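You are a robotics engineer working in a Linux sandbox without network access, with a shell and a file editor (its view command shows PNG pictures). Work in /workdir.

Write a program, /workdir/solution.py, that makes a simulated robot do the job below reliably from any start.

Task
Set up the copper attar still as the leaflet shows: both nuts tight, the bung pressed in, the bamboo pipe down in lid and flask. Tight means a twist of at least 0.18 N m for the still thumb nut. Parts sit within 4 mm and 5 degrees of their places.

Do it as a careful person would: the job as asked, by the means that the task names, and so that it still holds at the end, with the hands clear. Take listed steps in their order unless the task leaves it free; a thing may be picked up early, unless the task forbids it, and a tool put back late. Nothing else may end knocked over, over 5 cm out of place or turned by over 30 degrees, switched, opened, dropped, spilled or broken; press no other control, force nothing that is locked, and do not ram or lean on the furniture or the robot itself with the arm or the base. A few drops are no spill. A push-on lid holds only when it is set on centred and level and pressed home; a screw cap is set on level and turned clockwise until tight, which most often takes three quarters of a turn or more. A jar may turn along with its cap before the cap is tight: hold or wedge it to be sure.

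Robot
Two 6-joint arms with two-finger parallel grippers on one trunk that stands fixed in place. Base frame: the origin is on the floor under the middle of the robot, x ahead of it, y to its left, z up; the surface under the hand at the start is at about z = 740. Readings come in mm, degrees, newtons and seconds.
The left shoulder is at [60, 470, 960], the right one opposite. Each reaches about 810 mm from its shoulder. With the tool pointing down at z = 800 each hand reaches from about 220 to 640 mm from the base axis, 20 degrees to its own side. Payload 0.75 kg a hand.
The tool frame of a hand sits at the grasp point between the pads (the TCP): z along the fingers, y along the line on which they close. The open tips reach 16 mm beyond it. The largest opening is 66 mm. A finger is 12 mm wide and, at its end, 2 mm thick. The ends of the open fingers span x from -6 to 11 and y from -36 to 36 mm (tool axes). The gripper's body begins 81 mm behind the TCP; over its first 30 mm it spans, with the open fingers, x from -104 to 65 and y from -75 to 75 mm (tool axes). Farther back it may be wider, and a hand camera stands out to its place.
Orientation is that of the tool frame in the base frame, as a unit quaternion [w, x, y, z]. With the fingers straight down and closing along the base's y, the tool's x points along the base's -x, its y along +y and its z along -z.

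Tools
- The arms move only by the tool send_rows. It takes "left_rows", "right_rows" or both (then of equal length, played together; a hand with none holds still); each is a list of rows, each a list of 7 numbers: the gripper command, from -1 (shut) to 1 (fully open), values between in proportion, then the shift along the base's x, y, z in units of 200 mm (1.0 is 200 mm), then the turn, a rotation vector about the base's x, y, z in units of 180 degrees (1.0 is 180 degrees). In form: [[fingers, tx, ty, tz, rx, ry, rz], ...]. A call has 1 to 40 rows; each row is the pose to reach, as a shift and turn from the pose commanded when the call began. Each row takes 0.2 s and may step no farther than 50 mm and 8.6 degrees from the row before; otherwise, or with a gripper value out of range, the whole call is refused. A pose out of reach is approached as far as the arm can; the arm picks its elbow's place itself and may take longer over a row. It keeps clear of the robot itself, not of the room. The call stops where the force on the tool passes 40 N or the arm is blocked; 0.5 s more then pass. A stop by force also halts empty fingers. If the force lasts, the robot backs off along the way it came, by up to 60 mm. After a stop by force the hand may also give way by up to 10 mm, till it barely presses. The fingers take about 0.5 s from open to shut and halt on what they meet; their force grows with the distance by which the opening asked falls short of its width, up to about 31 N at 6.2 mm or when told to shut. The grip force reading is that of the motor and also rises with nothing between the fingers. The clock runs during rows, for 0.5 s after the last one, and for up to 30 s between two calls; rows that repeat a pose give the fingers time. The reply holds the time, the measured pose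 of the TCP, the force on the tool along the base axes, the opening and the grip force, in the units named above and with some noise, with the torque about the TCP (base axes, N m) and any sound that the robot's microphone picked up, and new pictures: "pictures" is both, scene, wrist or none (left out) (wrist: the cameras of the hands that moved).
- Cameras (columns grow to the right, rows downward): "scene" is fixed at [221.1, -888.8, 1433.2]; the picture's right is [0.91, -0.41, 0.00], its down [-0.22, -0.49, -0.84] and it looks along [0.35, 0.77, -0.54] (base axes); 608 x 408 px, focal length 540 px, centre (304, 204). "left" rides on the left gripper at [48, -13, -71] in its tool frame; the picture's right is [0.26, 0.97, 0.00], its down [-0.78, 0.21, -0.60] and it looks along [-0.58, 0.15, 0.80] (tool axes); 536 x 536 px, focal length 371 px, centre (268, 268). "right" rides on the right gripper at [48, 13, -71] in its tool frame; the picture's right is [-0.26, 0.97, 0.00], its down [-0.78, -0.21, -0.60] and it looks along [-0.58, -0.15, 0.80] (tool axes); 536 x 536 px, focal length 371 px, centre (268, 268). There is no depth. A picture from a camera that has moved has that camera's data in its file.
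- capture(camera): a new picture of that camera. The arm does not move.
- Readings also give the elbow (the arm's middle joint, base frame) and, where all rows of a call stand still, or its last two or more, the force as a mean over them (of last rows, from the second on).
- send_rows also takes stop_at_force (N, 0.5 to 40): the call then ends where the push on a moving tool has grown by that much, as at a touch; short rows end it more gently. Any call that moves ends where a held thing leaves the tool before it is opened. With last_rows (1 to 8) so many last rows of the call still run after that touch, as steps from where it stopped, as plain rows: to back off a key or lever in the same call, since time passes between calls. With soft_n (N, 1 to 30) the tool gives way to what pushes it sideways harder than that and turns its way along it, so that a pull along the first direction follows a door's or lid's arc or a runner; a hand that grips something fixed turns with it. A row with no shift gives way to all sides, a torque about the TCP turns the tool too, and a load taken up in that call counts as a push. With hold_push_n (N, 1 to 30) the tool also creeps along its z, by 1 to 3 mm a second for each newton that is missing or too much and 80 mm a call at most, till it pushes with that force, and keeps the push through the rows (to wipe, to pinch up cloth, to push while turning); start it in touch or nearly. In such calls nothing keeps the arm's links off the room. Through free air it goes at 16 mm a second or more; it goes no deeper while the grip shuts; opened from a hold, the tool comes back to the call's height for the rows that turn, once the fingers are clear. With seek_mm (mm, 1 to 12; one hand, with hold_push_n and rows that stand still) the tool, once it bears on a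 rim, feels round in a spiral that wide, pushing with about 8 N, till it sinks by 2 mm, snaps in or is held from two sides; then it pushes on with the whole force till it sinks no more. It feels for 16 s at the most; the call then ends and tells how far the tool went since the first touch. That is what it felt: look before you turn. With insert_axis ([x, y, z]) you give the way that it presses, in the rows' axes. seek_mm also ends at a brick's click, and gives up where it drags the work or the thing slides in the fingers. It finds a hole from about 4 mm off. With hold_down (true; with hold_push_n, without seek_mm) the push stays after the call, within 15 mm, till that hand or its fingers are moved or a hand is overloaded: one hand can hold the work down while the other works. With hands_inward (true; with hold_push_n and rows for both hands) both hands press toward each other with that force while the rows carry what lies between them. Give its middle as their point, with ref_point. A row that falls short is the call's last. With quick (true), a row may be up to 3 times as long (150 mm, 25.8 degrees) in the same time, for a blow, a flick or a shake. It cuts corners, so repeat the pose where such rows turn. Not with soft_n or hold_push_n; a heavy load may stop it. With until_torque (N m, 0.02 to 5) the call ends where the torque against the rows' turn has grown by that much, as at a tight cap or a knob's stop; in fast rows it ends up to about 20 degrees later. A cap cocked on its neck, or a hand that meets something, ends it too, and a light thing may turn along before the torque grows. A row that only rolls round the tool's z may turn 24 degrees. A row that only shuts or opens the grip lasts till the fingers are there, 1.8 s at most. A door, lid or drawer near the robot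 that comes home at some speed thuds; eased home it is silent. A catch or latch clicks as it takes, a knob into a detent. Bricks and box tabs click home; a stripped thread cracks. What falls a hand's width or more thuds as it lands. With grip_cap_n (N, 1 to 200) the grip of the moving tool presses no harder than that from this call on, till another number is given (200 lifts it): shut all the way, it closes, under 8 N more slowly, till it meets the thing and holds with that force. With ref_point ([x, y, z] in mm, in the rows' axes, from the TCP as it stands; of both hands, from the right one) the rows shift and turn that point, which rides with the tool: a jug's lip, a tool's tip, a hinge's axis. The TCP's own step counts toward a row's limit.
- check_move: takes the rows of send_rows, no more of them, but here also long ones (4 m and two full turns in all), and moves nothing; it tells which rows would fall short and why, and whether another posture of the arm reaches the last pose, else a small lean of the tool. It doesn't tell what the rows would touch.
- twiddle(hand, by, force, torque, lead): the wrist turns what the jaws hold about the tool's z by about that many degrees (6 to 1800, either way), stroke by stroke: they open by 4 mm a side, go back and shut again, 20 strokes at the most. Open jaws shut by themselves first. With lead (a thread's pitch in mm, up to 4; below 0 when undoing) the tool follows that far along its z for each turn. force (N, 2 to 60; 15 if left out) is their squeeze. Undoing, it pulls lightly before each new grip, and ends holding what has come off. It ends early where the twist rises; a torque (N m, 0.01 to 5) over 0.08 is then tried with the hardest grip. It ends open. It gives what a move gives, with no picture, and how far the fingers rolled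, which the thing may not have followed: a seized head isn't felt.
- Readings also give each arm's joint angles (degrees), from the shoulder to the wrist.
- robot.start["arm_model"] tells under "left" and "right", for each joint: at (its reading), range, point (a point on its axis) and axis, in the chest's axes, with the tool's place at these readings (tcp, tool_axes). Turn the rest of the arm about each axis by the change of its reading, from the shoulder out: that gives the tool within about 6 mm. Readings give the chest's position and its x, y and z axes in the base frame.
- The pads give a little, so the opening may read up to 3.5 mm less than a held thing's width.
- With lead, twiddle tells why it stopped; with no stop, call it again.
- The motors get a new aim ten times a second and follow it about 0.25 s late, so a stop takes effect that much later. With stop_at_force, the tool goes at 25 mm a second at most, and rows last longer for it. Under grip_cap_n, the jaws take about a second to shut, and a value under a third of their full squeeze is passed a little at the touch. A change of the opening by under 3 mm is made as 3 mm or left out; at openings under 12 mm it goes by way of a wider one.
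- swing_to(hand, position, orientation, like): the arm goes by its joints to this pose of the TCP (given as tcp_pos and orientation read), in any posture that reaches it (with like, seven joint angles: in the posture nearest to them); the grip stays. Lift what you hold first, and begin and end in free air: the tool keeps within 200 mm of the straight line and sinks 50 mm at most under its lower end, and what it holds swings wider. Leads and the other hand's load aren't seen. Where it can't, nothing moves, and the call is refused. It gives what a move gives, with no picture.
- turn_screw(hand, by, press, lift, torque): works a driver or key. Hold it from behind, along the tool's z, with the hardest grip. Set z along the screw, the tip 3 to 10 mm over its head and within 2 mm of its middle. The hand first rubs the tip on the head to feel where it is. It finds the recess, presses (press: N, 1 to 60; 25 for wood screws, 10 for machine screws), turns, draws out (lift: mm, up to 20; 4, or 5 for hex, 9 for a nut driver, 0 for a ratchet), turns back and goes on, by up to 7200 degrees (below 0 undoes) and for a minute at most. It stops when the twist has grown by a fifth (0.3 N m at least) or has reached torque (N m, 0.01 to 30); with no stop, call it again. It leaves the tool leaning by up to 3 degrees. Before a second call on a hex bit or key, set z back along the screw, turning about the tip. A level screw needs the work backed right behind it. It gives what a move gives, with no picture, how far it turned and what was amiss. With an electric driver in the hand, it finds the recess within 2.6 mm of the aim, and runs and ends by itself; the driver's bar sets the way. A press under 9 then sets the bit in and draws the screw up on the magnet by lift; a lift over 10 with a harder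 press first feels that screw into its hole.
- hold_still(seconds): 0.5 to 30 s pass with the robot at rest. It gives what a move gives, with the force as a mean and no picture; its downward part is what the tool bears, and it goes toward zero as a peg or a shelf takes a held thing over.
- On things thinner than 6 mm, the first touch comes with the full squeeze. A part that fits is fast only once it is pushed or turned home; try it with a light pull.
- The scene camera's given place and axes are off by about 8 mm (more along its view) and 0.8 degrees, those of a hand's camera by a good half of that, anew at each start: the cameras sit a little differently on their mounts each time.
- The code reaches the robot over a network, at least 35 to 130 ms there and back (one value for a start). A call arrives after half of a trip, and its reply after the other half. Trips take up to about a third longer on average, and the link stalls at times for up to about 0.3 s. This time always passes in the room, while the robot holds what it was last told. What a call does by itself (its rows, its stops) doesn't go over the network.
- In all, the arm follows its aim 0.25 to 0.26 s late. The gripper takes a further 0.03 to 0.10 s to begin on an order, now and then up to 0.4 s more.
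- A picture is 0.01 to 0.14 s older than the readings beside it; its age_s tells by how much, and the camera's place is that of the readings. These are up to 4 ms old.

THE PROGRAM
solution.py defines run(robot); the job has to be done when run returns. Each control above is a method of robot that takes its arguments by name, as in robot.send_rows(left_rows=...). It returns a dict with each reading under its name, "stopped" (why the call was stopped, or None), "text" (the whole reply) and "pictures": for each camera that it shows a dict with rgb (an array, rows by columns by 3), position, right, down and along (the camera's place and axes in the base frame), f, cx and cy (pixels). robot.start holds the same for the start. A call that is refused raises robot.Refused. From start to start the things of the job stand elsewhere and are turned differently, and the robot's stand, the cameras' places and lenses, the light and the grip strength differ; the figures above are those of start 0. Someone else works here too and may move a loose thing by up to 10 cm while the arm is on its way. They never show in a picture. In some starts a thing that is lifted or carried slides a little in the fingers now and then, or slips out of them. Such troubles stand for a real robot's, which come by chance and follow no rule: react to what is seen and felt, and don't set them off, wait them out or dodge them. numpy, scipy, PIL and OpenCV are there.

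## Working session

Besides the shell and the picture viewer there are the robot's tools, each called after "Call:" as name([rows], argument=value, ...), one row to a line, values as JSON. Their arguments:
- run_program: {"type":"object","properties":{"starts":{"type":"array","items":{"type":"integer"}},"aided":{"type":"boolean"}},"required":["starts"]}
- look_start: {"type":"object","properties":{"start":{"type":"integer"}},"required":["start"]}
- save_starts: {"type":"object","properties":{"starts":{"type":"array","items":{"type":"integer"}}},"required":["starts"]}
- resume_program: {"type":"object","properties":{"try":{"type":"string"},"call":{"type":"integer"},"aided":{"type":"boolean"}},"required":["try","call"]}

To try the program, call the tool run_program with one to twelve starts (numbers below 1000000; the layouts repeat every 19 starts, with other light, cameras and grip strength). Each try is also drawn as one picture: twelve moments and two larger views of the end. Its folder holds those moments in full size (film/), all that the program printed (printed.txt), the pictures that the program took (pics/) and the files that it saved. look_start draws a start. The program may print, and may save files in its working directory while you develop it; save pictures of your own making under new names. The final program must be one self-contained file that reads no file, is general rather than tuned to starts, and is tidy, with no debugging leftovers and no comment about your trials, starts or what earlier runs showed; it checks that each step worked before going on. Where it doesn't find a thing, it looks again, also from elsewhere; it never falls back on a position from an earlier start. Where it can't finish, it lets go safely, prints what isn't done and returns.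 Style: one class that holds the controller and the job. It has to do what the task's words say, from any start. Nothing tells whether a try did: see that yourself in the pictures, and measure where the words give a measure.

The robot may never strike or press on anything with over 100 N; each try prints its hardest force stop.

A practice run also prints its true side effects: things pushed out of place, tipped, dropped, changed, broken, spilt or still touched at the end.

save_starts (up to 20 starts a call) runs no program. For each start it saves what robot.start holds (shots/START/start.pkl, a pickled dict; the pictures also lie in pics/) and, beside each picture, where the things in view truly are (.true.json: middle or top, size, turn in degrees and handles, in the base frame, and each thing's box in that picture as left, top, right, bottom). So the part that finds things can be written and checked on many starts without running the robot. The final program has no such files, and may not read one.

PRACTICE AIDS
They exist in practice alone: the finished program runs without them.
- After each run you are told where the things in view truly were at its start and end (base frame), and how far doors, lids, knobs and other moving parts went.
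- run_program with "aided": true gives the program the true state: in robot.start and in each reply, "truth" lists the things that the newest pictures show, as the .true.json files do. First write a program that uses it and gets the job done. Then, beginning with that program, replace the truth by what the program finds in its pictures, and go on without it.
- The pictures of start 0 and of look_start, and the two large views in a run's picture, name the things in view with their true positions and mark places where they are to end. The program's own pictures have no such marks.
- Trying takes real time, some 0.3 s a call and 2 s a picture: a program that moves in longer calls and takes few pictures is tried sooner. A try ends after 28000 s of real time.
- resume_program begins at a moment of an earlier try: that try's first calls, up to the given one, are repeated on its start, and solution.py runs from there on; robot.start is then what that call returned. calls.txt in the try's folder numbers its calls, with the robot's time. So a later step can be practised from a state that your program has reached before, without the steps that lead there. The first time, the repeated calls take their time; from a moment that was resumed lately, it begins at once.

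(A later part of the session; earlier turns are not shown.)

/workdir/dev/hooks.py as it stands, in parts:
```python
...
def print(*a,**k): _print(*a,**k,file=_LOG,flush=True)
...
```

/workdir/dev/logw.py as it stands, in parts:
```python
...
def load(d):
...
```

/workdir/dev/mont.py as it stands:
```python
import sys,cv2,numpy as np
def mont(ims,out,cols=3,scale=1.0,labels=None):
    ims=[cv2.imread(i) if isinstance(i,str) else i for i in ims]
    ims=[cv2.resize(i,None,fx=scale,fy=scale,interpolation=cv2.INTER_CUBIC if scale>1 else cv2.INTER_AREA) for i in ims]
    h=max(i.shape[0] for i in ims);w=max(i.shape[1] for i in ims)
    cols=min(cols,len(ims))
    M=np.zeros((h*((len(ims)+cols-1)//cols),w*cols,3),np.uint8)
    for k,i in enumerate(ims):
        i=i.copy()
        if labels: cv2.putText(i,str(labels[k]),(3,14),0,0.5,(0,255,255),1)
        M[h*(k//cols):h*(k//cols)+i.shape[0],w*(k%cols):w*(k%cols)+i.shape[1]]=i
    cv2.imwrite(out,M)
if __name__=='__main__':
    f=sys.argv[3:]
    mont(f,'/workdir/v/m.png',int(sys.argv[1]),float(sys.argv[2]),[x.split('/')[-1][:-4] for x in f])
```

```bash
cd /workdir; cat src/h_class_work.py
```

```text
    # ------------------------------------------------------------ planning

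    def posture_costs(self, arm, maps, poses, stroke, opening):
        """How awkward each tool pose is, with a straight stroke upward from it (inf: impossible)."""
        joints, costs = self.solve(arm, poses), np.full(poses.shape[:-2], np.inf)
        room = np.minimum(joint_room(joints), joint_room(self.solve(arm, shift(z=stroke) @ poses)))
        tilt = lean(poses @ DOWN)
        able = (room > -1.5) & (tilt < 62)
        costs[able] = (tilt[able] / 22) ** 2 + crowding(maps, poses[able], arm.body, opening)
        costs[able] += 20 / (1 + np.maximum(room[able], 0)) + 40 * np.maximum(-room[able], 0)
        costs[able] += np.where(clearance(maps, forearm_points(poses[able], joints[able])) < 10, np.inf, 0)
        return costs

    def grasp_costs(self, name, maps, poses, stroke):
        """Posture costs of a part's grasps, by arm, grip, tilt and yaw."""
        return np.array([[self.posture_costs(arm, maps, tools, stroke, hold.opening)
                          for tools, hold in zip(poses, GRIPS[name.split()[0]])] for arm in self.arms])

    def seat_pose(self, name):
        under = SEATS[name].base
        base = self.things[under].pose if under in self.built else self.seat_pose(under)
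        if name == "flask":
            base = shift(*(base - self.things["stove"].pose)[:3, 3]) @ self.things["stove"].pose
        if name == "pipe":
            span = (base[:3, 3] - apply(self.things["lid"].pose, 50 * UP)) * (1, 1, 0)
            base = shift(*base[:3, 3] - span / 2) @ turn(Z, np.degrees(np.arctan2(span[Y], span[X])))
        return base @ SEATS[name].at

    def free_spots(self, name, maps):
        """Places on the table with room to set a part down, spread over what the arms reach."""
        if name == "pipe":
            return [self.things["rack"].pose @ shift(z=STANDS_AT[name][0])] if "rack" in self.things else []
        room = cv2.distanceTransform(self.ground * (maps[0] < TABLE + 1), cv2.DIST_L2, 5) * CELL
        needed = length(shape_of(name).points[:, :2]).max() + 10
        spots = []
        for x, y in itertools.product((230, 390), range(-560, 560, 160)):
            block_of = np.stack(np.meshgrid(x + np.arange(0, 160, 8), y + np.arange(0, 160, 8)), axis=-1).reshape(-1, 2)
            spare = np.minimum(room[map_cells(block_of)], block_of[:, X] - 190) - needed
            if spare.max() > 0:
                spots.append(shift(*block_of[np.minimum(spare, 50).argmax()], TABLE))
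        return spots

    def plan(self, name, aside=False, change=None):
        """Chooses arm and grasp for taking a part to its seat, or to a spot from where that works better.

        With a change, the part is only to be moved by that much where it is.
        """
        thing, maps = self.things[name], self.free_room(name)
        if not thing.shape.period:
            level = np.cross(UP, thing.pose[:3, Z]) @ thing.pose[:3, :3]
            thing.pose = thing.pose @ turn(Z, np.degrees(np.arctan2(level[Y], level[X])))
        grasps, own = grasps_of(name)
        period = thing.shape.period
        picking = own + self.grasp_costs(name, maps, thing.pose @ grasps, 40)
        if change is None:
            seated = shift(z=SEATS[name].short) @ self.seat_pose(name)
            placing = best_by_symmetry(self.grasp_costs(name, maps, seated @ grasps, SEATS[name].top + HOVER), period)
        else:
            placing = self.grasp_costs(name, self.free_room(name, *self.built), change @ thing.pose @ grasps, 40)
        placing[:, [hold.rake != 0 for hold in GRIPS[name.split()[0]]]] = np.inf
        options = [] if aside else [(picking + placing, None)]
        if aside or change is None and (picking + placing).min() > picking.min() + placing.min() + 5:
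            for spot in self.free_spots(name, maps):
                there = self.grasp_costs(name, maps, spot @ grasps, 40)
                for yaw in range(0, period % 360 or 1, 10):
                    turned_there = np.roll(there, -yaw // 10, axis=-1)
                    onward = (own + turned_there + placing).min() - own.min() + 4
                    options.append((picking + best_by_symmetry(turned_there, period) + onward, spot @ turn(Z, yaw)))
        costs, spot = min(options, key=lambda option: option[0].min(), default=(np.array(np.inf), None))
        if np.isinf(costs.min()):
            raise RuntimeError(f"no grasp takes the {name} to its place")
        choice = np.unravel_index(costs.argmin(), costs.shape)
        return Record(arm=self.arms[choice[0]], hold=GRIPS[name.split()[0]][choice[1]],
                      grasp=grasps[choice[1:]], source=thing.pose, spot=spot, cost=costs.min())

    # ------------------------------------------------------------ handling

    def confirm(self, arm, name):
        """Looks at a part from where the hand is, and corrects its place unless other things hide it."""
        view, before = self.photograph(arm), self.things[name].pose
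        if self.best_pose([view], name, [before], SLIDING, (10, 6, 4)) < SEEN:
            self.things[name].pose = before
            if self.edges_in(view, name).count > 30:
                raise RuntimeError(f"the {name} isn't where it was")

    def approach(self, name, plan):
        plan.arm.plan, plan.arm.opening = plan, 66
        self.travel(plan.arm, shift(z=40) @ self.things[name].pose @ plan.grasp)
        self.confirm(plan.arm, name)

    def take_hold(self, name, plan):
        arm = plan.arm
        self.approach(name, plan)
        arm.opening = plan.hold.opening
        self.lower(arm, self.things[name].pose @ plan.grasp, 6, FINGERTIPS, 2)
        self.confirm(arm, name)
        self.lower(arm, self.things[name].pose @ plan.grasp, 0, FINGERTIPS, 0.8)
        self.set_fingers(arm, plan.hold.width + 3)
        self.set_fingers(arm, 0)
        self.check_grip(arm, name, plan.hold)
        in_hand = inverse(self.tool(arm)) @ self.things[name].pose
        centring = plan.hold.rake - apply(in_hand @ plan.grasp, FINGERTIPS)[:, Y].mean()
        arm.held, arm.in_hand = name, shift(y=centring) @ in_hand

    def pick(self, name, plan):
        self.take_hold(name, plan)
        self.rise(plan.arm, 40, 5)
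        self.check_grip(plan.arm, name, plan.hold)

    def check_grip(self, arm, name, hold):
        if abs(self.reading(arm, "finger_gap") + 1.5 - hold.width) > 4.5:
            raise RuntimeError(f"the {name} isn't in the fingers")

    def let_go(self, arm, opening=0.0):
        gap = self.reading(arm, "finger_gap")
        arm.held = None
        self.set_fingers(arm, gap + 4)
        self.set_fingers(arm, max(opening, gap + 10))
        self.rise(arm, 50)

    def stack(self, name, without=None):
        """A part, with those that shift along with it."""
        mates = [part for stack in STACKS if name in stack for part in stack]
        return [name] + [part for part in mates if part in self.built and part not in (name, without)]

    def track(self, views, name, spread):
        """Sees where a part of the closed pot is now; the others have slid along with it."""
        before = self.things[name].pose
        score = self.refit(views, [name], spread)
        moved = (self.things[name].pose - before)[:2, 3]
        if score < SEEN - 0.1 or length(moved) > 3 * spread[X]:
            self.things[name].pose = before
            raise RuntimeError(f"the {name} isn't where it was")
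        for part in {*self.stack("pot"), "lid"} - {name}:
            self.things[part].pose = shift(*moved) @ self.things[part].pose

    def measure(self, arm, bases):
        """Sees, with each camera at hand, where the held part and what it goes onto truly are."""
        views = [self.photograph(each) for each in self.arms if not each.parked]
        for base in bases:
            if base == "lid":
                self.track(views, base, NUDGED)
            else:
                self.refit(views, self.stack(base), NUDGED)
        name, tool = arm.held, self.tool(arm)
        score = self.refit(views, [name], IN_FINGERS, tool @ shift(*FINGERTIPS.mean(axis=0)))
        if score < SEEN - 0.1:
            raise RuntimeError(f"the {name} doesn't show in the fingers")
        arm.in_hand = inverse(tool) @ self.things[name].pose

    def handiest(self, arm, goal, stroke, opening):
        """Of the turns that leave the held part the same at its goal, the one that suits the arm best."""
        spins = turn(Z, np.arange(0, 360, shape_of(arm.held).period or 5))
        maps = self.free_room(arm.held)
        poses = goal @ spins @ inverse(arm.in_hand)
        costs = np.min([self.posture_costs(arm, maps, shift(z=short) @ poses, stroke, opening) + 5 * short
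                        for short in (0, 2, 4)], axis=0)
        if np.isinf(costs.min()):
            raise RuntimeError(f"the {arm.held} sits too awkwardly in the fingers")
        return spins[costs.argmin()]

    def set_down(self, arm, spot):
        name, opening = arm.held, arm.plan.hold.opening
        spot = spot @ self.handiest(arm, spot, HOVER, opening)
        tool = spot @ inverse(arm.in_hand)
        self.travel(arm, shift(z=HOVER + 10) @ tool)
        self.check_grip(arm, name, arm.plan.hold)
        self.lower(arm, tool, 3, FINGERTIPS, 3)
        self.lower(arm, tool, -5, FINGERTIPS)
        self.let_go(arm, opening)
        self.things[name].pose = spot

    def near_seat(self, name):
        return SEATS[name].base in self.built and self.misfit(name)[0] < 6 and self.misfit(name)[1] < SEATS[name].gate - 2

    def misfit(self, name):
        """How far a part is from its seat: sideways, in height, and by its lean."""
        offset = inverse(self.seat_pose(name)) @ self.things[name].pose
        keys = SEATS[name].keys
        sideways = length((apply(offset, keys)[:, None] - keys)[..., :2]).min(axis=1).max()
        return sideways, (apply(offset, keys) - keys)[:, Z].mean(), lean(offset)

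    def sits(self, name, short=0.0, within=3.5):
        sideways, height, slant = self.misfit(name)
        DEBUG and print("  misfit %.1f z%.1f t%.1f" % (sideways, height, slant))
        return sideways < within and -3 - SEATS[name].sunk < height < short + 2.5 and slant < 4.5

    def put_in(self, name, plan):
        """Threads the held part into its seat, and keeps hold of it till it is seen to be there."""
        arm, place = plan.arm, SEATS[name]
        bases = ["lid"] * (name in (*NUTS, "pipe")) + [place.base]
        hover = place.top + HOVER
        spin = self.handiest(arm, shift(z=place.short) @ self.seat_pose(name), hover, plan.hold.opening)

        def goal():
            return self.seat_pose(name) @ spin @ inverse(arm.in_hand)

        def down_to(height, *precision):
            return self.lower(arm, goal(), height, apply(arm.in_hand, place.keys), *precision)

        self.travel(arm, shift(z=hover) @ goal())
        self.check_grip(arm, name, plan.hold)
        self.look_at(name, [Record(arm=arm, joints=arm.aim)], elevation=25)
        for _ in range(5):
            self.measure(arm, bases)
            if place.play < 2:
                down_to(place.gate + 9, 1.5, 6)
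                self.measure(arm, bases)
            height = down_to(place.gate + 2.5, 0.4 * place.play, 2.5, place.gate - 1)
            if height < place.gate + 4.5:
                height = down_to(place.short, 1.2 if place.play > 1 or place.short else np.inf)
            if name in NUTS and height > place.proud + 2.5:
                self.feel_for_hole(arm)
            self.check_grip(arm, name, plan.hold)
            self.measure(arm, bases)
            if self.sits(name, max(place.proud, place.short)):
                return
            self.rise(arm, hover - self.misfit(name)[1] + 4, 5)
            arm.trim = np.zeros(6)
            if not arm.in_step:
                self.travel(arm, shift(z=hover) @ goal(), alone=False)
        raise RuntimeError(f"the {name} doesn't go into its seat")

    def inspect(self, name, proud):
        """Looks at a part that has been let go; tells whether it is in its seat."""
        views = self.look_at(name, [self.photograph(arm) for arm in self.arms if not arm.parked])
        self.refit(views, self.stack(SEATS[name].base, name), NUDGED)
        score = self.refit(views, [name], IN_SEAT)
        return self.sits(name, proud) and score > SEEN

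    def stroke_for(self, name, lowest):
        """The arm and the grasps, in turning order, that make the best stroke on a nut at this place.

        The fingers' flanks keep well clear of the spout, since rubbing on it feels like a tight nut.
        """
        maps, options = self.free_room(name), []
        flanks = np.array([point for point in finger_points(NUT_OPENING - 6) if point[Z] < 0])
        for arm, tilt, skew in itertools.product(self.arms, np.arange(-45, 46, 2.5), (0, -10, 10, -15, 15, -20, 20)):
            slanted = shift(z=10.5 - skew ** 2 / 300) @ turn(X, skew) @ turn(Y, -tilt) @ HANGING
            grasps = turn(Z, -np.arange(0, 360, STROKE_STEP)) @ slanted
            poses = shift(*lowest) @ grasps
            costs = self.posture_costs(arm, maps, poses, 5, NUT_OPENING) + abs(tilt) / 5 + skew ** 2 / 20
            able = np.isfinite(costs)
            costs[able] += 2 * crowding(maps, poses[able], flanks, NUT_OPENING)
            joints = self.solve(arm, poses)
            costs[abs(joints - np.roll(joints, 1, axis=0)).max(axis=1) > 3 * STROKE_STEP] = np.inf
            for first in np.flatnonzero(np.isfinite(costs)):
                order = (first + np.arange(280 // STROKE_STEP)) % len(costs)
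                total = np.maximum.accumulate(costs[order])[1:] + 800 / STROKE_STEP / np.arange(1, len(order))
                options.append((total.min(), arm, grasps[order[:total.argmin() + 2]]))
        cost, *choice = min(options, key=lambda option: option[0], default=[np.inf])
        if np.isinf(cost):
            raise RuntimeError(f"no hand can turn the {name}")
        return choice

    def clearest(self, arm, name, poses):
        """The first of the tool poses from which the lid hides least of a nut."""
        points = apply(self.things[name].pose, 1.3 * shape_of(name).points[::5])
        sights = ((pose @ arm.mount)[:3, 3] - points for pose in poses)
        return np.argmin([(first_hit(self.things["lid"], points, unit(sight)) < length(sight)).sum() for sight in sights])

    def screw(self, name, turns):
        """Turns a nut clockwise, stroke by stroke, till it has had so many turns in all or is tight.

        It ends early where the pot has slid out of the stroke's reach.
        """
        nut, thread = self.things[name], self.threads[name]
        arm, stroke = self.stroke_for(name, nut.pose[:3, 3] - UP * max(self.misfit(name)[1], 0))

        def poses():
            return shift(*nut.pose[:3, 3]) @ stroke

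        def swing_back(first, last):
            self.follow(arm, [arm.aim, *self.solve(arm, poses()[steps_between(first, last)])])

        at = watch = self.clearest(arm, name, poses())
        arm.opening, seen_at, begun = 44, -1.0, thread.turns
        self.travel(arm, shift(z=25) @ poses()[watch])
        self.track([self.photograph(arm)], name, ON_STUD)
        self.lower(arm, poses()[watch], 1, FINGERTIPS, 1.8)
        while thread.turns < turns and not self.is_tight(name):
            if thread.turns > min(seen_at + 0.4, FEWEST_TURNS):
                swing_back(at, watch)
                self.track([self.photograph(arm)], name, ON_STUD)
                at, seen_at = watch, thread.turns
                if thread.turns > begun and joint_room(self.solve(arm, poses())).min() < -1.9:
                    break
            if at:
                swing_back(at, 0)
            self.lower(arm, poses()[0], 1, FINGERTIPS, 1.8)
            at = self.turn_once(arm, name, poses()[:2 + int(360 * (turns - thread.turns) / STROKE_STEP)])
            DEBUG and print(" end#%d %.2f" % (self.robot.n, thread.turns), np.round(self.tool(arm)[:3, 3] - poses()[at][:3, 3], 1), self.reading(arm, "finger_gap"), np.round(nut.pose[:3, 3], 1))
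            arm.opening = NUT_OPENING + max(0, 10 - lean(stroke[0] @ DOWN) / 3)
        self.let_go(arm, arm.opening)

    def turn_once(self, arm, name, poses):
        """Grips a nut and turns it through the poses, feeling its twist; tells at which pose it ended.

        The twist is the torque reading, less what that showed while the nut ran freely. A nut that
        resists works its way out of the fingers, so the stroke ends there for a new grip. Only a
        twist that is there from a stroke's beginning counts towards tightness.
        """
        thread, path, at, twist = self.threads[name], self.solve(arm, poses), 0, 0.0
        while at < len(path) - 1 and twist < 0.75 * TIGHT:
            piece = path[at + 1:at + (4 if thread.turns > EASY_TURNS else 13)]
            trying = not at and thread.turns > FEWEST_TURNS
            arm.opening = NUT_SQUEEZE
            self.follow(arm, [arm.aim] * (1 + trying) + list(piece), rest=0)
            self.check_grip(arm, name, GRIPS["nut"][0])
            at += len(piece)
            thread.turns += len(piece) * STROKE_STEP / 360
            thread.torques.append(self.reading(arm, "torque")[Z])
            twist = thread.torques[-1] - np.median(thread.torques)
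            if trying:
                thread.excess += max(twist - TIGHT, 0)
            DEBUG and print(" %.2f" % thread.torques[-1], end="")
        return at

    def is_tight(self, name):
        """Whether a nut that is down has borne more than the twist asked for: once by far, or time and again."""
        return self.threads[name].excess > 0.6 * TIGHT

    def on_stove(self, name):
        """Where a part stands along and across the stove."""
        return (inverse(self.things["stove"].pose) @ self.things[name].pose)[:2, 3]

    def see_pot(self):
        """Sees where the closed pot and its spout are on the stove: it can slide on its lugs and rock about them."""
        views = self.look_at("pot", [], 2, 35)
        for name in ("ring", "lid"):
            self.things[name].pose = self.seat_pose(name)
        self.refit(views, ["stove"], NUDGED)
        self.refit(views, ["lid", "pot", "ring"], ROCKED, self.things["pot"].pose @ shift(*LUGS.mean(axis=0)))
        self.refit(views, ["lid"], NUDGED)
        self.things["pot"].pose = self.things["lid"].pose @ inverse(SEATS["lid"].at)
        for name in self.stack("pot")[1:]:
            self.things[name].pose = self.seat_pose(name)
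        for name in NUTS:
            self.refit(views, [name], ON_STUD)
        return np.mean([self.on_stove(name) for name in NUTS], axis=0), self.on_stove("lid")

    def see_receiver(self):
        """Sees where spout, tub and flask stand on the stove."""
        for name in ("tub", "flask", "bung"):
            self.things[name].pose = self.seat_pose(name)
        views = self.look_at("flask", self.look_at("lid", [], 1, 50, 60), 2, 45, 30)
        for names in (["stove"], ["lid"], ["tub"], self.stack("flask")):
            if self.refit(views, names, NUDGED) < SEEN:
                raise RuntimeError(f"the {names[0]} isn't where it was")
        return [self.on_stove(name) for name in ("lid", "tub", "flask")]

    def nudge(self, name, change, lift, keys=np.zeros((1, 3))):
        """Lifts a part a little in its seat and changes its pose, with its key points on a straight way."""
        plan = self.plan(name, change=change)
        arm = plan.arm
        self.take_hold(name, plan)
        start, keys = self.tool(arm), apply(arm.in_hand, keys)
        if lift:
            self.lower(arm, start, lift, keys, 2.5)
            middle = shift(*keys.mean(axis=0))
            way = shift(z=lift) @ self.between(start @ middle, change @ start @ middle, 6) @ inverse(middle)
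            self.follow(arm, self.solve(arm, way) + arm.aim - self.solve(arm, shift(z=lift) @ start))
            self.lower(arm, change @ start, lift, keys, 1.2)
        self.lower(arm, change @ start, 0, keys, 0.6)
        self.let_go(arm, plan.hold.opening)

    def along_stove(self, way):
        return shift(*self.things["stove"].pose[:2, :2] @ way)
```

```bash
cd /workdir; cat dev/hooks.py dev/x_all.py dev/x_r.py dev/sh.py dev/p1.py dev/sub.py; cat dev/ov.sh dev/build.sh
```

```text
# ---- dev hooks
import time as _t, pickle as _pk
DEBUG=True
np.set_printoptions(suppress=True,linewidth=200)
_N={'clay stove':'stove','spirit burner':'burner','still pot':'pot','steam sieve':'sieve','petal basket':'basket','sealing ring':'ring','still lid':'lid','cooling tub':'tub','receiver flask':'flask','bamboo pipe':'pipe','still thumb nut':'nut','cork bung':'bung','nut holder':'holder','pipe holder':'rack','leaflet':'leaflet'}
def _f(a,n=1): return '('+','.join('%.*f'%(n,x) for x in a)+')'
_LOG=open('dev.txt','w')
_print=print
def print(*a,**k): _print(*a,**k,file=_LOG,flush=True)
def _state(b): return dict(arms=[dict(vars(a)) for a in b.arms],things={n:t.pose for n,t in b.things.items()},rest={k:v for k,v in vars(b).items() if k not in('arms','things','robot','reply')})
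def save(b,tag):
    _pk.dump(_state(b),open('state_%s.pkl'%tag,'wb'));print('\n== saved',tag,'call',b.robot.n,'t=%d'%b.reply['time_s'],'cpu %d'%_t.process_time())
def restore(b,f):
    s=_pk.load(open(f,'rb'))
    for a,d in zip(b.arms,s['arms']): vars(a).update(d);a.body=body_points(a.side)
    for n,p in s['things'].items(): b.suppose(n,p)
    vars(b).update(s['rest'])
    for t in b.threads.values(): vars(t).setdefault('excess',0.0)
    if b.ground is None: b.ground=ground_between([Record(shape=shape_of(n),pose=p) for n,p in _pk.load(open(f[:f.rindex('/')]+'/state_insta_burner.pkl','rb'))['things'].items() if n!='leaflet'])
def _wrap(name,show):
    f=getattr(StillBuilder,name)
    def g(self,*a,**k):
        try: r=f(self,*a,**k)
        except RuntimeError:
            if name in('confirm','measure'): _snap(self,'FAIL '+name,2)
            raise
        show(self,r,*a,**k);return r
    setattr(StillBuilder,name,g)
_last={}
_V=open('views.pkl','wb')
def _snap(b,tag,n=1):
    s=_state(b);s['rest'].pop('ground')
    for a in s['arms']: a.pop('window');a.pop('body')
    _pk.dump((tag,b.robot.n,s,[(c,v.arm.name,v.joints,v.gap,v.lens,[x.pose for x in v.blinds]) for c,v in _last['v'][-n:]]),_V);_V.flush()
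_wrap('photograph',lambda b,r,*a:_last.update(v=(_last.get('v',[])+[(b.robot.n,r)])[-4:]))
_wrap('agreement',lambda b,r,*a:_last.update(s=r))
_wrap('plan',lambda b,r,n,*a,**k:print(' plan',n,r.arm.name,'cost %.1f'%r.cost,'tilt %.0f'%lean(r.grasp@DOWN),'w',r.hold.width,'at',_f(b.things[n].pose[:3,3],0),'lean %.0f'%lean(b.things[n].pose),'' if r.spot is None else 'via'+_f(r.spot[:2,3],0)) or _last.update(g=r.grasp))
_wrap('confirm',lambda b,r,a,n:print('  confirm#%d %.2f'%(b.robot.n,_last['s']),end='') or _snap(b,'confirm '+n))
_wrap('pick',lambda b,r,n,p:print('  gap',b.reading(p.arm,'finger_gap')))
_P=shift(3,0,13)
_wrap('measure',lambda b,r,a,*k:print('  hold#%d'%(b.robot.n),_f(difference(inverse(_P)@a.in_hand@_last.get('g',inverse(a.in_hand))@_P,SAME))) or _snap(b,'hold '+a.held,2))
_wrap('inspect',lambda b,r,n,*a:print('  inspect#%d %.2f'%(b.robot.n,_last['s']),r) or _snap(b,'inspect '+n,3))
def _sound(b,r,*a,**k):
    for k,v in b.reply.items():
        if 'sound' in k or 'heard' in k: print('  SOUND#%d'%b.robot.n,v)
_wrap('send',_sound)
def _tr(b,arm,*what):
    r=b.robot.capture(camera=arm.name);t=r.get('truth')
    if not t: return
    t=t['things'] if isinstance(t,dict) else t
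    print('  truth',[(x['name'].split()[-1],_f(x['centre'],0),x.get('yaw'),x.get('tilt')) for x in t if any(w in x['name'] for w in what or('pot','thumb')) and 'holder' not in x['name']])
_wrap('see_pot',lambda b,r:_snap(b,'see_pot',2))
_persist=StillBuilder.persist
_skip=[None]
def _p(b,step,name):
    tag=step.__name__[:5]+'_'+name
    if _skip[0] and _skip[0]!=tag: return True
    _skip[0]=None
    save(b,tag);r=_persist(b,step,name)
    if name=='parts': print({n:_f(t.pose[:3,3],0) for n,t in b.things.items() if n in NUTS},[n for n in SHAPES if n not in b.things])
    return r
StillBuilder.persist=_p
_wrap('find',lambda b,r,v,n,**k:k and print('  find',n,r,_f(b.things[n].pose[:3,3]) if r else '','lean %d'%lean(b.things[n].pose) if r else ''))
_wrap('look_closely',lambda b,r,n:print('  close#%d'%b.robot.n,n,r,'%.2f'%_last['s']) or _snap(b,'close '+n,2))
def resume(robot,d,tag,state=None):
    b=StillBuilder(Logged(robot));restore(b,'/workdir/runs/%s/state_%s.pkl'%(d,state or tag));_skip[0]=tag;return b
def _rep(b,tag):
    views=[b.photograph(a) for a in b.arms if not a.parked]
    for names in (['lid'],['flask','bung'],['pipe']): b.refit(views,names,IN_SEAT)
    s=inverse(b.things['stove'].pose);P=s@b.things['pipe'].pose
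    print('\n',tag,'spout',_f(apply(s@b.things['lid'].pose,[0,0,50])),'foot',_f(b.on_stove('flask')),'bung',_f(b.on_stove('bung')),'short',_f(apply(P,[-LEG_X,0,56])),'long',_f(apply(P,[LEG_X,0,0])),'rot',_f(rotation_vector(P)))
ATTEMPTS=4
def run(robot):
    b=StillBuilder(Logged(robot));b.run()
import os
ATTEMPTS=4
def run(robot):
    b=resume(robot,'047_start15','clamp_lid');b.persist(b.clamp,'lid');b.persist(b.centre,'pot')
"""sh.py run call... : overlays of the snapshots"""
from off import *
def snaps(d):
    d='/workdir/runs/'+d;f=open(d+'/views.pkl','rb');pics={e[0]:e[3]['pictures'] for e in load(d) if e[1]=='capture'};out={}
    while True:
        try: tag,n,s,vs=pickle.load(f)
        except EOFError: return out
        b=StillBuilder(Record(start={}))
        for a,x in zip(b.arms,s['arms']): vars(a).update(x)
        for k,p in s['things'].items(): b.suppose(k,p)
        vars(b).update(s['rest'])
        for c,a,q,gap,lens,bl in vs:
            v=Record(arm=b.arms[a=='right'],joints=q,gap=gap,lens=lens,rgb=pics[c][a]['rgb'],tag=tag,n=c,distances={},blinds=[Record(shape=x,pose=p) for x,p in zip((FOREARM_SHAPE,HAND_SHAPE,FINGER_SHAPE,FINGER_SHAPE),bl)]);out[c]=(b,v)
if __name__=='__main__':
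    ims=[];lab=[];sc=float(os.environ.get('SC',1))
    for a in sys.argv[1:]:
        if 'start' in a: S=snaps(a);continue
        b,v=S[max(k for k in S if k<=int(a))];b.develop(v);ims.append(draw(b,v,sc));lab.append('%d %s'%(v.n,v.tag))
    mont(ims,'../v/m.png',int(os.environ.get('C',3)),1,lab)
"plans of all steps, from the true layouts"
from n1 import *
def world(s):
    b=StillBuilder(Record(start={}));k=0
    for n,t in layout(s):
        if n=='nut': k+=1;n='nut %d'%k
        sh=shape_of(n);R=turn(Z,t['yaw'])@turn(X,t['tilt'] if 'nut' in n else 0)
        if n=='leaflet': p=shift(*t['centre'][:2],740)@R
        elif 'nut' in n: p=shift(*t['centre'])@R@shift(z=-8)
        else: p=shift(*t['centre'][:2],752.5 if n=='pipe' else 740)@R
        b.suppose(n,p)
    b.ground=ground_between([t for n,t in b.things.items() if n!='leaflet'])
    return b
if __name__=='__main__':
  only=sys.argv[2:]
  for s in eval(sys.argv[1]):
    b=world(s);o=[]
    for n in SEATS:
        if n in b.things and (not only or n.split()[0] in only):
          try:
            for k in range(3):
                t0=time.time();p=b.plan(n);o.append('%s:%s%.0f/t%.0f%s'%(n,p.arm.name[0],p.cost,lean(p.grasp@DOWN),'' if p.spot is None else '>'))
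                if n=='pipe': o.append('x%.0f %.1fs'%(p.grasp[0,3],time.time()-t0))
                if p.spot is None: break
                b.suppose(n,p.spot)
          except RuntimeError as e: o.append(n+':NONE')
        b.suppose(n,b.seat_pose(n));b.built.append(n)
    print(s,' '.join(o),flush=True)
import os
os.chdir('/workdir/src')
def sub(f,a,b,c=1):
    f=[x for x in os.listdir('.') if x.startswith(f) and x.endswith('.py')][0]
    s=open(f).read();assert a in s,(f,a);open(f,'w').write(s.replace(a,b,c))
def cut(f,a,z,b):
    "replace from a up to (not including) z"
    f=[x for x in os.listdir('.') if x.startswith(f) and x.endswith('.py')][0]
    s=open(f).read();i=s.index(a);j=s.index(z,i+1) if z else len(s);open(f,'w').write(s[:i]+b+s[j:])
#!/bin/bash
for d in /workdir/runs/$1_*; do echo "--- $(basename $d) L$(( ${d##*start} % 19 )) SAT $(grep -o SAT $d/dev.txt | wc -l)"; awk '/== saved/{t=$3" "$4} /Setback|Not done|set up|thud|crack/{s=$0; sub(/.*Setback/,"Setback",s); sub(/.*SOUND/,"SOUND",s); print t": "substr(s,1,130)}' $d/dev.txt; done
#!/bin/bash
# concatenates the sources; with an argument, solution.py becomes a dev wrapper round that experiment
cd /workdir; cat src/*.py > dev/still.py
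if [ -n "$1" ]; then (cat dev/still.py; echo; echo "import sys; sys.path.insert(0,'/workdir/dev'); from logw import Logged"; cat dev/hooks.py dev/$1) > solution.py; else cp dev/still.py solution.py; fi
python3 -m py_compile solution.py; wc -l solution.py
```

```bash
cd /workdir; tail -c 3500 runs/050_start72/dev.txt; echo; echo =======; tail -c 2500 runs/050_start67/dev.txt; echo ======; tail -c 2000 runs/050_start65/dev.txt; ls runs/050_start72
```

```text
95
  misfit 489.9 z-15.0 t0.0
 plan burner left cost 12.9 tilt 4 w 17 at (463,406,740) lean 0 via(382,0)
  confirm#114 0.87 32.9/1.5 17.6/0.7 10.9/1.0 7.4/0.9 5.5/0.7 |  confirm#120 0.90 1.8/1.0 -0.1/0.5 |  gap 16.6
  burner [0.9, 0.9]  hold#126 (-0.8,0.0,-0.3,0.5,0.1,-0.0)
 22.3/0.6 11.1/0.3 3.7/1.8 | -0.5/0.8 -0.5/0.7 -0.3/1.0!4 | plan burner right cost 7.1 tilt 16 w 17 at (382,0,740) lean 0 
  confirm#144 0.93 33.8/4.0 18.1/1.2 10.4/0.6 6.6/1.1 |  confirm#149 0.95 3.0/1.6 1.5/1.5 0.9/0.5 0.4/0.5 |  gap 16.4
  stove [0.85, 0.83]  burner [0.93, 0.83]  hold#163 (0.1,0.0,0.1,0.4,0.1,0.3)
 93.3/1.6 78.6/0.6 62.5/0.4 45.7/0.6 29.2/1.5 17.8/0.3 8.7/1.5 8.8/1.2 7.3/0.8 | 2.6/1.1 1.6/1.0 |  stove [0.79, 0.78]  burner [0.95, 0.92]  hold#176 (0.4,0.0,0.2,0.4,0.5,0.3)
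  misfit 1.3 z1.5 t0.7
  stove [0.86, 0.84]  burner [0.94, 0.92]  misfit 1.0 z0.1 t0.8
  inspect#185 0.95 True

== saved insta_pot call 185 t=407 cpu 105
  misfit 356.3 z-55.0 t0.0
 plan pot left cost 32.9 tilt 1 w 15 at (545,270,740) lean 0 via(478,288)
  confirm#190 0.72 32.8/0.7 17.2/0.7 10.7/0.9 7.5/0.7 5.4/1.0 |  confirm#196 0.79 3.1/0.9 1.0/1.0 0.1/0.4 |  gap 14.1
  pot [0.28, 0.71]  hold#203 (-1.3,1.1,-0.1,-1.3,-1.1,3.3)
 18.9/2.8 9.6/1.4 5.3/0.8 4.0/0.9 3.2/0.4 | -0.8/1.3 -0.9/1.6!3 -1.0/2.1!7 | plan pot left cost 27.9 tilt 41 w 15 at (478,288,740) lean 0 
  confirm#219 0.85 30.4/2.6 16.5/1.4 11.1/1.0 8.3/1.1 6.8/0.1 |  confirm#225 0.80 2.7/1.7 1.7/0.8 -0.3/0.4 |  gap 16.6
  stove [0.78, 0.74]  pot [0.46, 0.85]  hold#238 (-0.3,0.8,-0.8,-3.0,-5.4,7.7)
 29.5/10.7 16.7/7.7 15.9/5.1 13.6/3.2 15.4/3.1 16.2/2.4 15.7/1.3 15.4/0.7 12.7/1.3 | 5.0/1.4 3.4/1.3 1.8/1.6 0.5/2.3 0.6/2.6 0.6/1.1 |  stove [0.88, 0.88]  pot [0.87, 0.84]  hold#255 (-0.2,0.9,-1.0,-2.8,-5.2,7.7)
  misfit 1.2 z0.8 t0.6
  stove [0.92, 0.91]  pot [0.85, 0.82]  misfit 1.4 z0.5 t0.2
  inspect#264 0.85 True

== saved insta_sieve call 264 t=536 cpu 114
  find sieve True (655.4,453.0,740.0) lean 0
  sieve [0.92, 0.9]  close#318 sieve True 0.93
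  misfit 542.6 z-56.4 t0.3
 plan sieve left cost 12.3 tilt 14 w 9.6 at (656,453,742) lean 0 via(398,-48)
  confirm#321 0.90 35.3/1.2 19.3/0.3 10.4/0.5 6.9/1.0 5.2/1.1 |  confirm#327 0.94 1.6/1.4 -1.8/2.3 -1.2/1.4 -2.1/1.4 -1.7/1.3 -2.2/0.9 |  gap 8.6
  sieve [0.96, 0.94]  hold#337 (0.8,0.0,-1.9,0.1,0.5,0.0)
 23.6/1.4 11.3/1.3 5.4/1.3 3.2/1.0 | 0.5/0.1 0.2/1.1!4 | plan sieve right cost 5.2 tilt 26 w 9.6 at (398,-48,740) lean 0 
  confirm#356 0.95 34.6/3.3 17.6/0.2 10.3/0.2 7.8/0.9 6.6/0.3 |  confirm#362 0.92 3.1/1.0 -1.0/0.5 |  gap 8.8
  pot [0.89, 0.87]  sieve [0.91, 0.88]  hold#374 (-0.3,-0.1,-1.2,0.0,0.1,-0.1)
 125.1/1.7 110.3/0.8 93.4/0.4 86.4/0.2 82.7/0.1 82.0/0.4 79.7/1.1 | 74.4/0.9 61.6/2.2 36.9/1.7 25.5/0.7 8.3/0.9 5.0/0.7 1.6/0.4 0.0/0.6 |  pot [0.82, 0.85]  sieve [0.93, 0.9]  hold#391 (-0.3,-0.1,-1.2,0.2,0.1,-0.3)
  misfit 0.5 z0.4 t0.3
  pot [0.83, 0.8]  sieve [0.96, 0.93]  misfit 1.2 z0.3 t0.4
  inspect#401 0.96 True

== saved insta_basket call 401 t=805 cpu 128
  find basket False  
Setback: the basket isn't to be seen.
  find basket False  
Setback: the basket isn't to be seen.
  find basket True (223.5,644.1,779.4) lean 79
  basket [0.09, 0.17, 0.1]  close#551 basket False 0.16
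Setback: the basket isn't to be seen.
  find basket False  
Setback: the basket isn't to be seen.
Not done: install basket, install ring, install lid, install nut 1, install nut 2, clamp lid, centre pot, install tub, install flask, install bung, press home bung, line up flask, install pipe.

=======
confirm#65 0.96 34.2/0.5 16.8/0.7 11.4/0.9 8.2/0.9 4.9/2.4 3.9/2.8 4.4/0.9 |  confirm#73 0.94 2.0/1.0 1.5/1.5 0.4/1.2 -0.6/1.1 -0.2/1.2 -1.6/1.2 -1.7/1.5 -1.0/1.2 |  gap 16.4
  stove [0.87, 0.83]  burner [0.96, 0.91]  hold#91 (0.9,-0.1,-0.9,0.1,0.2,0.6)
 97.4/2.1 97.4/2.3 93.7/0.4 70.1/2.0 56.9/0.5 40.9/0.8 21.5/2.1 15.2/0.5 11.1/0.8 7.0/0.3 | 3.3/0.8 1.8/0.9 |  stove [0.84, 0.84]  burner [0.9, 0.89]  hold#105 (0.9,-0.1,-0.9,0.1,0.3,0.6)
  misfit 1.0 z1.8 t0.3
  stove [0.86, 0.83]  burner [0.95, 0.93]  misfit 1.7 z0.3 t0.8
  inspect#114 0.96 True

== saved insta_pot call 114 t=225 cpu 39
  misfit 176.9 z-54.6 t0.1
 plan pot left cost 4.8 tilt 21 w 15 at (563,213,740) lean 0 
  confirm#116 0.94 34.3/1.0 18.1/0.6 10.5/0.4 7.9/0.6 6.5/0.5 |  confirm#122 0.81 2.8/1.0 0.3/0.8 |  gap 15.8
  stove [0.8, 0.77]  pot [0.55, 0.79]  hold#134 (-0.8,1.0,-0.4,-4.0,-2.2,4.3)
 33.5/3.2 19.8/5.2 17.9/2.7 14.9/1.3 14.7/2.3 13.8/1.7 14.0/1.4 14.0/1.2 | 11.1/1.4 9.5/1.2 10.0/1.5 5.6/1.1 4.5/1.5 3.2/1.3 1.6/0.9 1.5/0.9 1.5/0.8 1.4/2.0 0.9/1.6 0.8/1.6 0.8/1.7 |  stove [0.88, 0.86]  pot [0.88, 0.86]  hold#157 (-1.1,0.9,-0.3,-4.4,-1.6,5.0)
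  misfit 1.3 z0.3 t0.2
  stove [0.92, 0.9]  pot [0.92, 0.89]  misfit 1.4 z0.5 t0.2
  inspect#167 0.92 True

== saved insta_sieve call 167 t=304 cpu 46
  misfit 367.8 z-58.7 t0.1
 plan sieve left cost 8.2 tilt 31 w 9.6 at (721,363,740) lean 0 
  confirm#172 0.95 36.6/3.7 19.8/0.8 11.1/0.8 7.2/1.0 7.2/0.6 6.4/0.9 |  confirm#179 0.97 2.9/0.8 -0.5/0.4 |Setback: the left arm stopped: stopped in row 10 (left hand): the held thing left the tool; the commanded pose is now the measured one.
  sieve [0.17, 0.23, 0.88]  close#193 sieve True 0.94
  misfit 360.6 z-58.5 t0.2
 plan sieve left cost 8.1 tilt 31 w 9.6 at (713,359,740) lean 0 
  confirm#195 0.93 34.4/0.6 20.0/0.3 9.7/0.1 4.6/1.5 |  confirm#200 0.94 3.4/1.4 3.6/1.3 -1.3/1.8 -0.8/0.1 |  gap 8.8
Setback: the left arm stopped: stopped in row 5 (left hand): the held thing left the tool; the commanded pose is now the measured one.
  sieve [0.12, 0.23, 0.27]  close#217 sieve False 0.33
  find sieve False  
  find sieve True (699.1,708.0,763.1) lean 129
  sieve [0.04, 0.22, 0.3]  close#278 sieve False 0.36
Setback: the sieve isn't to be seen.
  find sieve False  
Setback: the sieve isn't to be seen.
Not done: install sieve, install basket, install ring, install lid, install nut 1, install nut 2, clamp lid, centre pot, install tub, install flask, install bung, press home bung, line up flask, install pipe.
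======

== saved get_r_parts call 0 t=0 cpu 0
  close#70 nut 2 False 0.00
  find nut 2 True (634.1,12.6,740.2) lean 0
  close#84 nut 2 True 0.89
Setback: no grasp takes the nut 2 to its place.
  close#91 nut 2 True 0.92
Setback: no grasp takes the nut 2 to its place.
  close#98 nut 2 True 0.93
Setback: no grasp takes the nut 2 to its place.
  close#105 nut 2 True 0.90
Setback: no grasp takes the nut 2 to its place.
{'nut 1': '(376,57,748)', 'nut 2': '(635,13,740)'} ['nut']
Not done: get ready parts, install burner, install pot, install sieve, install basket, install ring, install lid, install nut 1, install nut 2, clamp lid, centre pot, install tub, install flask, install bung, press home bung, line up flask, install pipe.
calls.txt
dev.txt
film
film.png
log.pkl
pics
printed.txt
solution.py
state_get_r_parts.pkl
state_insta_basket.pkl
state_insta_burner.pkl
state_insta_pot.pkl
state_insta_sieve.pkl
views.pkl
```

View /workdir/runs/050_start67/film.png

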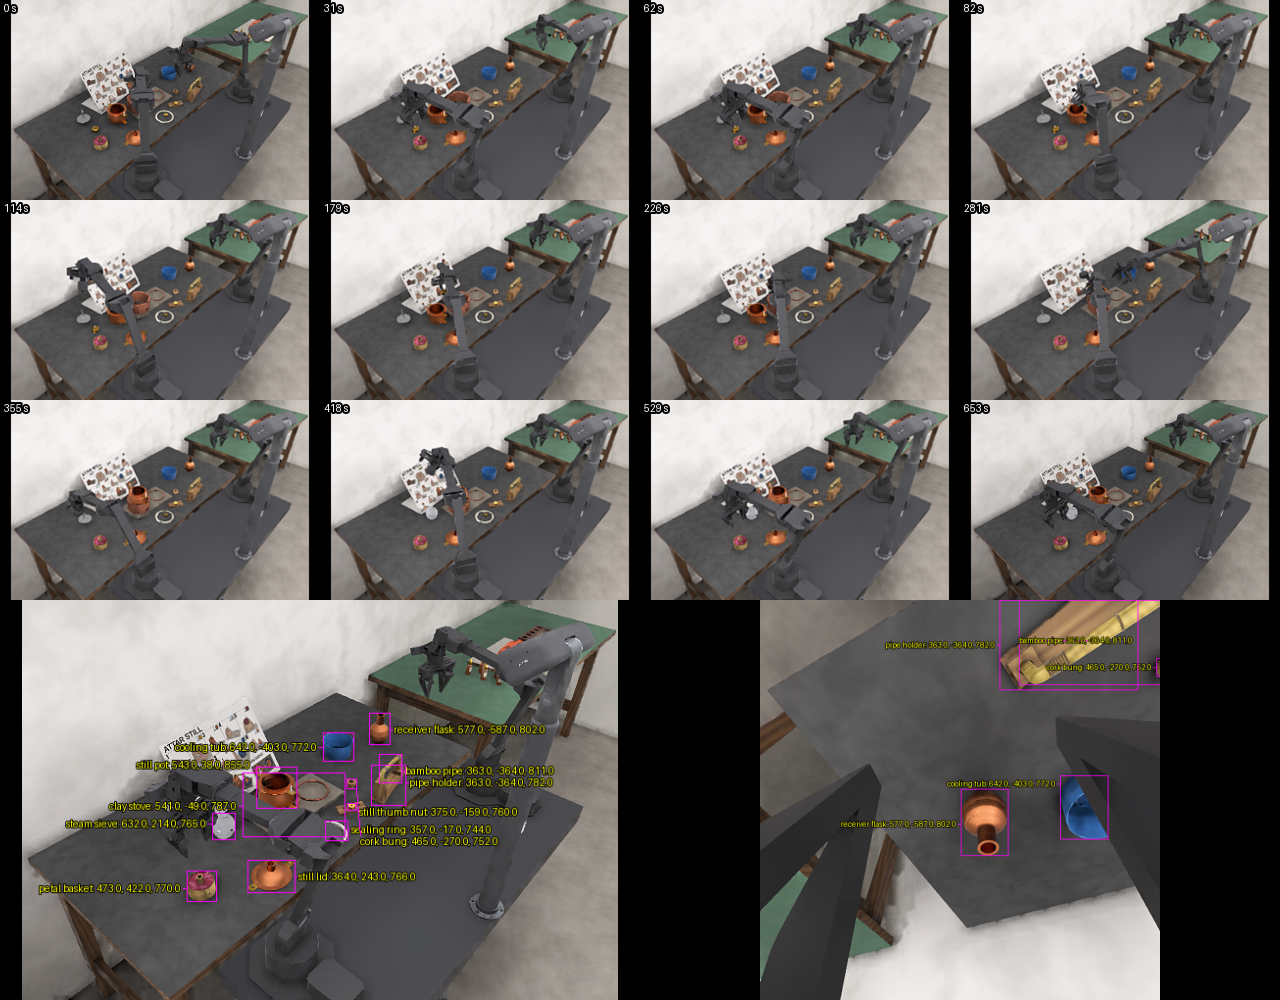

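```bash
cd /workdir; cat dev/off.py dev/logw.py dev/n1.py | head -120; ls runs/050_start72/pics | head -5; ls runs/050_start72/pics | wc -l; ls runs/050_start72/film
```

```text
"""offline helpers: rebuild a StillBuilder and its views from a log"""
import sys,time,pickle,os,glob
from still import *
import still;still.DEBUG=True
from logw import load
from mont import mont
NAMES={'clay stove':'stove','spirit burner':'burner','still pot':'pot','steam sieve':'sieve','petal basket':'basket','sealing ring':'ring','still lid':'lid','cooling tub':'tub','receiver flask':'flask','bamboo pipe':'pipe','still thumb nut':'nut','cork bung':'bung','nut holder':'holder','pipe holder':'rack','leaflet':'leaflet'}
def things_of(r):
    t=r.get('truth') or [];return t['things'] if isinstance(t,dict) else t
def survey_of(d,n=20):
    L=load(d);b=StillBuilder(Record(start=L[0][3]));views=[];wall={'left':[],'right':[]};tr={}
    for _,name,kw,r in L:
        for x in things_of(r):
            if x['name'] in NAMES: tr[NAMES[x['name']],tuple(np.round(np.array(x['centre'])/5))]=x
        if name=='capture':
            b.robot=Record(capture=lambda **k:r);arm=b.arms[kw['camera']=='right'];v=b.photograph(arm)
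            (wall[arm.name] if lean(b.tool(arm))<133 and b.tool(arm)[2,3]>1060 else views).append(v)
            if len(views)==n: break
        elif 'left_tcp_pos' in r: b.reply=r
    for arm in b.arms: arm.mount,q=fit_mount(wall[arm.name][:3],arm.mount);arm.q=q
    return b,views,[(k[0],x) for k,x in tr.items()]
def err(b,name,tr):
    t=b.things[name];m=apply(t.pose,[0,0,t.shape.middle[2]]);c=[x for k,x in tr if k==name.split()[0]]
    if not c: return name+'?'
    x=min(c,key=lambda x:length(m-x['centre']));p=t.shape.period
    return '%s(%.1f,%.1f%s)'%(name,*(m-x['centre'])[:2],',%.1f'%((heading(t.pose)-x['yaw']+p/2)%p-p/2) if p else ',z%.1f,t%d/%d'%(m[2]-x['centre'][2],lean(t.pose),x['tilt']) if 'nut' in name or lean(t.pose)>3 else '')
def draw(b,v,sc=1.5,names=None):
    im=cv2.resize(v.rgb[...,::-1],None,fx=sc,fy=sc,interpolation=cv2.INTER_CUBIC)
    for n in names or b.things:
        s,o,w=b.match(v,n,4)
        for (x,y),ok,rim in zip((s.pixels+.5)*sc-.5,(w>0)&(abs(o)<.8+.5*s.scale),s.rim): cv2.circle(im,(int(x*8),int(y*8)),6,((0,255,0) if rim else (255,255,0)) if ok else (255,0,255),-1,16,3)
    return im
def closeups(items,name,per=4,size=440,dots=True,also=()):
    "items: (b,view); the nearest well-seen views of a part, from different sides"
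    c=[]
    for b,v in items:
        for n in b.things:
            if n.split()[0]!=name: continue
            t=b.things[n];C=b.camera(v);P=apply(inverse(C)@t.pose,t.shape.points);uv=project(v.lens,P);ok=sample(v.flags,uv[:,None])[:,0]>0;e=apply(inverse(t.pose),C[:3,3])-t.shape.middle
            if not t.shape.period: e=np.array([length(e[:2]),0,e[2]])
            c.append((ok.mean()**4/length(e),unit(e),b,v,uv,n))
    c.sort(key=lambda a:-a[0]);ch=[];ims=[]
    for a in c:
        if all(a[1]@x[1]<.97 for x in ch) and len(ch)<per: ch.append(a)
    for _,_,b,v,uv,n in ch:
        uv=uv.clip(0,535);m=(uv.max(0)+uv.min(0))/2;sc=size/np.ptp(uv,axis=0).max()/1.2
        A=np.array([[-sc,0,size/2+sc*m[0]],[0,-sc,size/2+sc*m[1]]]);im=cv2.warpAffine(v.rgb[...,::-1],A,(size,size),flags=cv2.INTER_CUBIC)
        for k in (n,*also):
            s=b.edges_in(v,k)
            for (x,y),rim in zip(s.pixels@A[:,:2].T+A[:,2],s.rim): dots and cv2.circle(im,(int(x*8),int(y*8)),6,(0,255,0) if rim else (255,255,0),-1,16,3)
        ims.append(im)
    return ims
import pickle, os, numpy as np
class Logged:
    """dev wrapper: logs all calls and replies (pictures without pixels) to log.pkl"""
    def __init__(s,robot):
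        s._r=robot; s.start=robot.start; s.Refused=robot.Refused; s.n=0
        s._f=open('log.pkl','wb'); s._put('start',{},robot.start)
    def _put(s,name,kw,r):
        r=dict(r)
        if r.get('pictures'):
            import cv2
            r['pictures']={k:{a:(b if a!='rgb' else cv2.imencode('.jpg',b[...,::-1],[cv2.IMWRITE_JPEG_QUALITY,93,cv2.IMWRITE_JPEG_SAMPLING_FACTOR,0x111111])[1]) for a,b in v.items()} for k,v in r['pictures'].items()}
        pickle.dump((s.n,name,kw,r),s._f); s._f.flush()
    def __getattr__(s,name):
        f=getattr(s._r,name)
        def g(**kw):
            r=f(**kw)
            if name!='check_move': s.n+=1
            s._put(name,kw,r); return r
        return g
def load(d):
    import cv2,glob
    if isinstance(d,int): d=glob.glob('/workdir/runs/%03d_*'%d)[0]
    out=[]
    with open(d+'/log.pkl','rb') as f:
        while True:
            try: e=pickle.load(f)
            except EOFError: break
            for v in (e[3].get('pictures') or {}).values(): v['rgb']=np.ascontiguousarray(cv2.imdecode(v['rgb'],1)[...,::-1])
            out.append(e)
    return out
from off import *
import json
def layout(s):
    out={}
    for c in ('scene','left','right'):
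        for t in json.load(open(f'/workdir/shots/{s}/pics/000_{c}.true.json'))['things']:
            if t['name'] in NAMES: out[NAMES[t['name']],round(t['centre'][0]),round(t['centre'][1])]=t
    return [(k[0],t) for k,t in out.items()]
if __name__=='__main__':
  for s in range(19):
    b=StillBuilder(Record(start={}))
    t=[t for n,t in layout(s) if n=='stove'][0]
    b.suppose('stove',shift(*t['centre'][:2],740)@turn(Z,t['yaw']))
    for n in list(SEATS)[:8]: b.suppose(n,b.seat_pose(n))
    o=[];t0=time.time()
    for n in NUTS:
        a,st=b.stroke_for(n,b.things[n].pose[:3,3]);q=b.solve(a,shift(*b.things[n].pose[:3,3])@st)
        o.append('%s %s tilt %.0f skew %.0f sweep %d j3 %.0f-%.0f j2 %.0f'%(b.things[n].pose[:2,3].round(),a.name,lean(st[0]@DOWN),np.degrees(st[0][2,1]),5*len(st)-5,q[:,2].min(),q[:,2].max(),np.ptp(q[:,1])))
    print(s,' | '.join(o),'%.1f'%(time.time()-t0))
000_left.json
000_left.png
000_right.json
000_right.png
000_scene.json
384
00_0s.png
01_39s.png
02_67s.png
03_113s.png
04_206s.png
05_314s.png
06_392s.png
07_544s.png
08_747s.png
09_975s.png
10_1088s.png
11_1255s.png
```

```bash
cd /workdir/dev; cat > /tmp/a.py <<'E'
import sys; sys.path.insert(0,'/workdir/dev')
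from logw import load
L=load('/workdir/runs/050_start67')
for n,name,kw,r in L:
    if 180<=n<=186 or 203<=n<=211:
        print(n,name,len(kw.get('left_rows',[])),r.get('left_tcp_pos'),r.get('left_finger_gap'),r.get('left_finger_force'),r.get('left_wrist_force'),r.get('stopped'),r.get('heard'))
E
python3 /tmp/a.py; cd /workdir; grep -l "left the tool" runs/*/dev.txt | while read f; do awk -v f=$f '/== saved/{t=$3} /left the tool/{print f, t, substr($0, index($0,"stopped in"),20)}' $f; done
```

```text
180 send_rows 2 [715.6, 358.0, 827.9] 23.1 0.0 [0.5, -0.2, 2.6] None None
181 send_rows 2 [714.5, 358.0, 824.5] 23.1 0.0 [2.8, 0.1, 2.6] None None
182 send_rows 3 [712.7, 358.4, 820.5] 12.2 0.1 [-4.5, 1.2, 0.9] None None
183 send_rows 3 [712.4, 358.6, 820.6] 8.6 30.2 [-10.0, 2.6, 2.0] None None
184 send_rows 10 [714.0, 358.3, 863.7] 0.0 22.0 [-5.5, 1.0, -1.0] stopped in row 10 (left hand): the held thing left the tool; the commanded pose is now the measured one None
185 send_rows 3 [714.1, 359.0, 863.7] 4.0 0.0 [-4.2, 0.3, 0.0] None None
186 send_rows 3 [714.5, 357.8, 864.1] 10.1 0.1 [0.4, -0.6, 0.3] None None
203 send_rows 2 [704.7, 352.9, 823.7] 23.9 0.3 [-8.1, 2.0, 1.7] None None
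204 send_rows 2 [706.3, 353.4, 824.2] 23.9 0.2 [1.8, -0.2, 1.4] None None
205 send_rows 3 [705.8, 353.4, 823.8] 13.0 0.1 [-2.8, 0.5, 1.9] None None
206 send_rows 3 [706.0, 353.8, 823.9] 8.8 30.1 [1.8, 0.8, 1.7] None None
207 send_rows 10 [706.7, 353.7, 863.6] 8.8 29.9 [0.4, 0.4, -5.5] None None
208 send_rows 20 [708.0, 352.4, 938.8] 0.0 23.4 [-9.7, 1.2, -1.7] stopped in row 5 (left hand): the held thing left the tool; the commanded pose is now the measured one None
209 send_rows 3 [710.0, 351.9, 940.3] 4.0 0.1 [8.4, -1.2, 2.1] None None
210 send_rows 3 [710.0, 351.9, 940.3] 10.1 0.0 [4.6, -1.7, 0.8] None None
211 send_rows 10 [708.6, 353.4, 984.9] 10.1 0.0 [-4.3, 1.3, 0.7] None None
runs/013_start11/dev.txt sieve stopped in row 10 (l
runs/024_start0/dev.txt s7 stopped in row 8 (le
runs/024_start0/dev.txt s7 stopped in row 8 (le
runs/027_start0/dev.txt  stopped in row 11 (l
runs/027_start0/dev.txt near stopped in row 10 (l
runs/045_start4/dev.txt insta_nut stopped in row 5 (ri
runs/047_start1/dev.txt insta_pot stopped in row 8 (le
runs/047_start1/dev.txt insta_ring stopped in row 5 (le
runs/047_start11/dev.txt insta_sieve stopped in row 7 (le
runs/047_start31/dev.txt insta_basket stopped in row 10 (l
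runs/047_start31/dev.txt insta_nut stopped in row 8 (ri
runs/047_start4/dev.txt insta_ring stopped in row 6 (le
runs/047_start8/dev.txt insta_nut stopped in row 10 (l
runs/049_start47/dev.txt insta_lid stopped in row 10 (l
runs/050_start67/dev.txt insta_sieve stopped in row 10 (l
runs/050_start67/dev.txt insta_sieve stopped in row 5 (le
runs/050_start71/dev.txt insta_ring stopped in row 6 (le
runs/050_start75/dev.txt clamp_lid stopped in row 6 (le
runs/050_start75/dev.txt clamp_lid stopped in row 1 (le
runs/050_start94/dev.txt insta_basket stopped in row 5 (le
```

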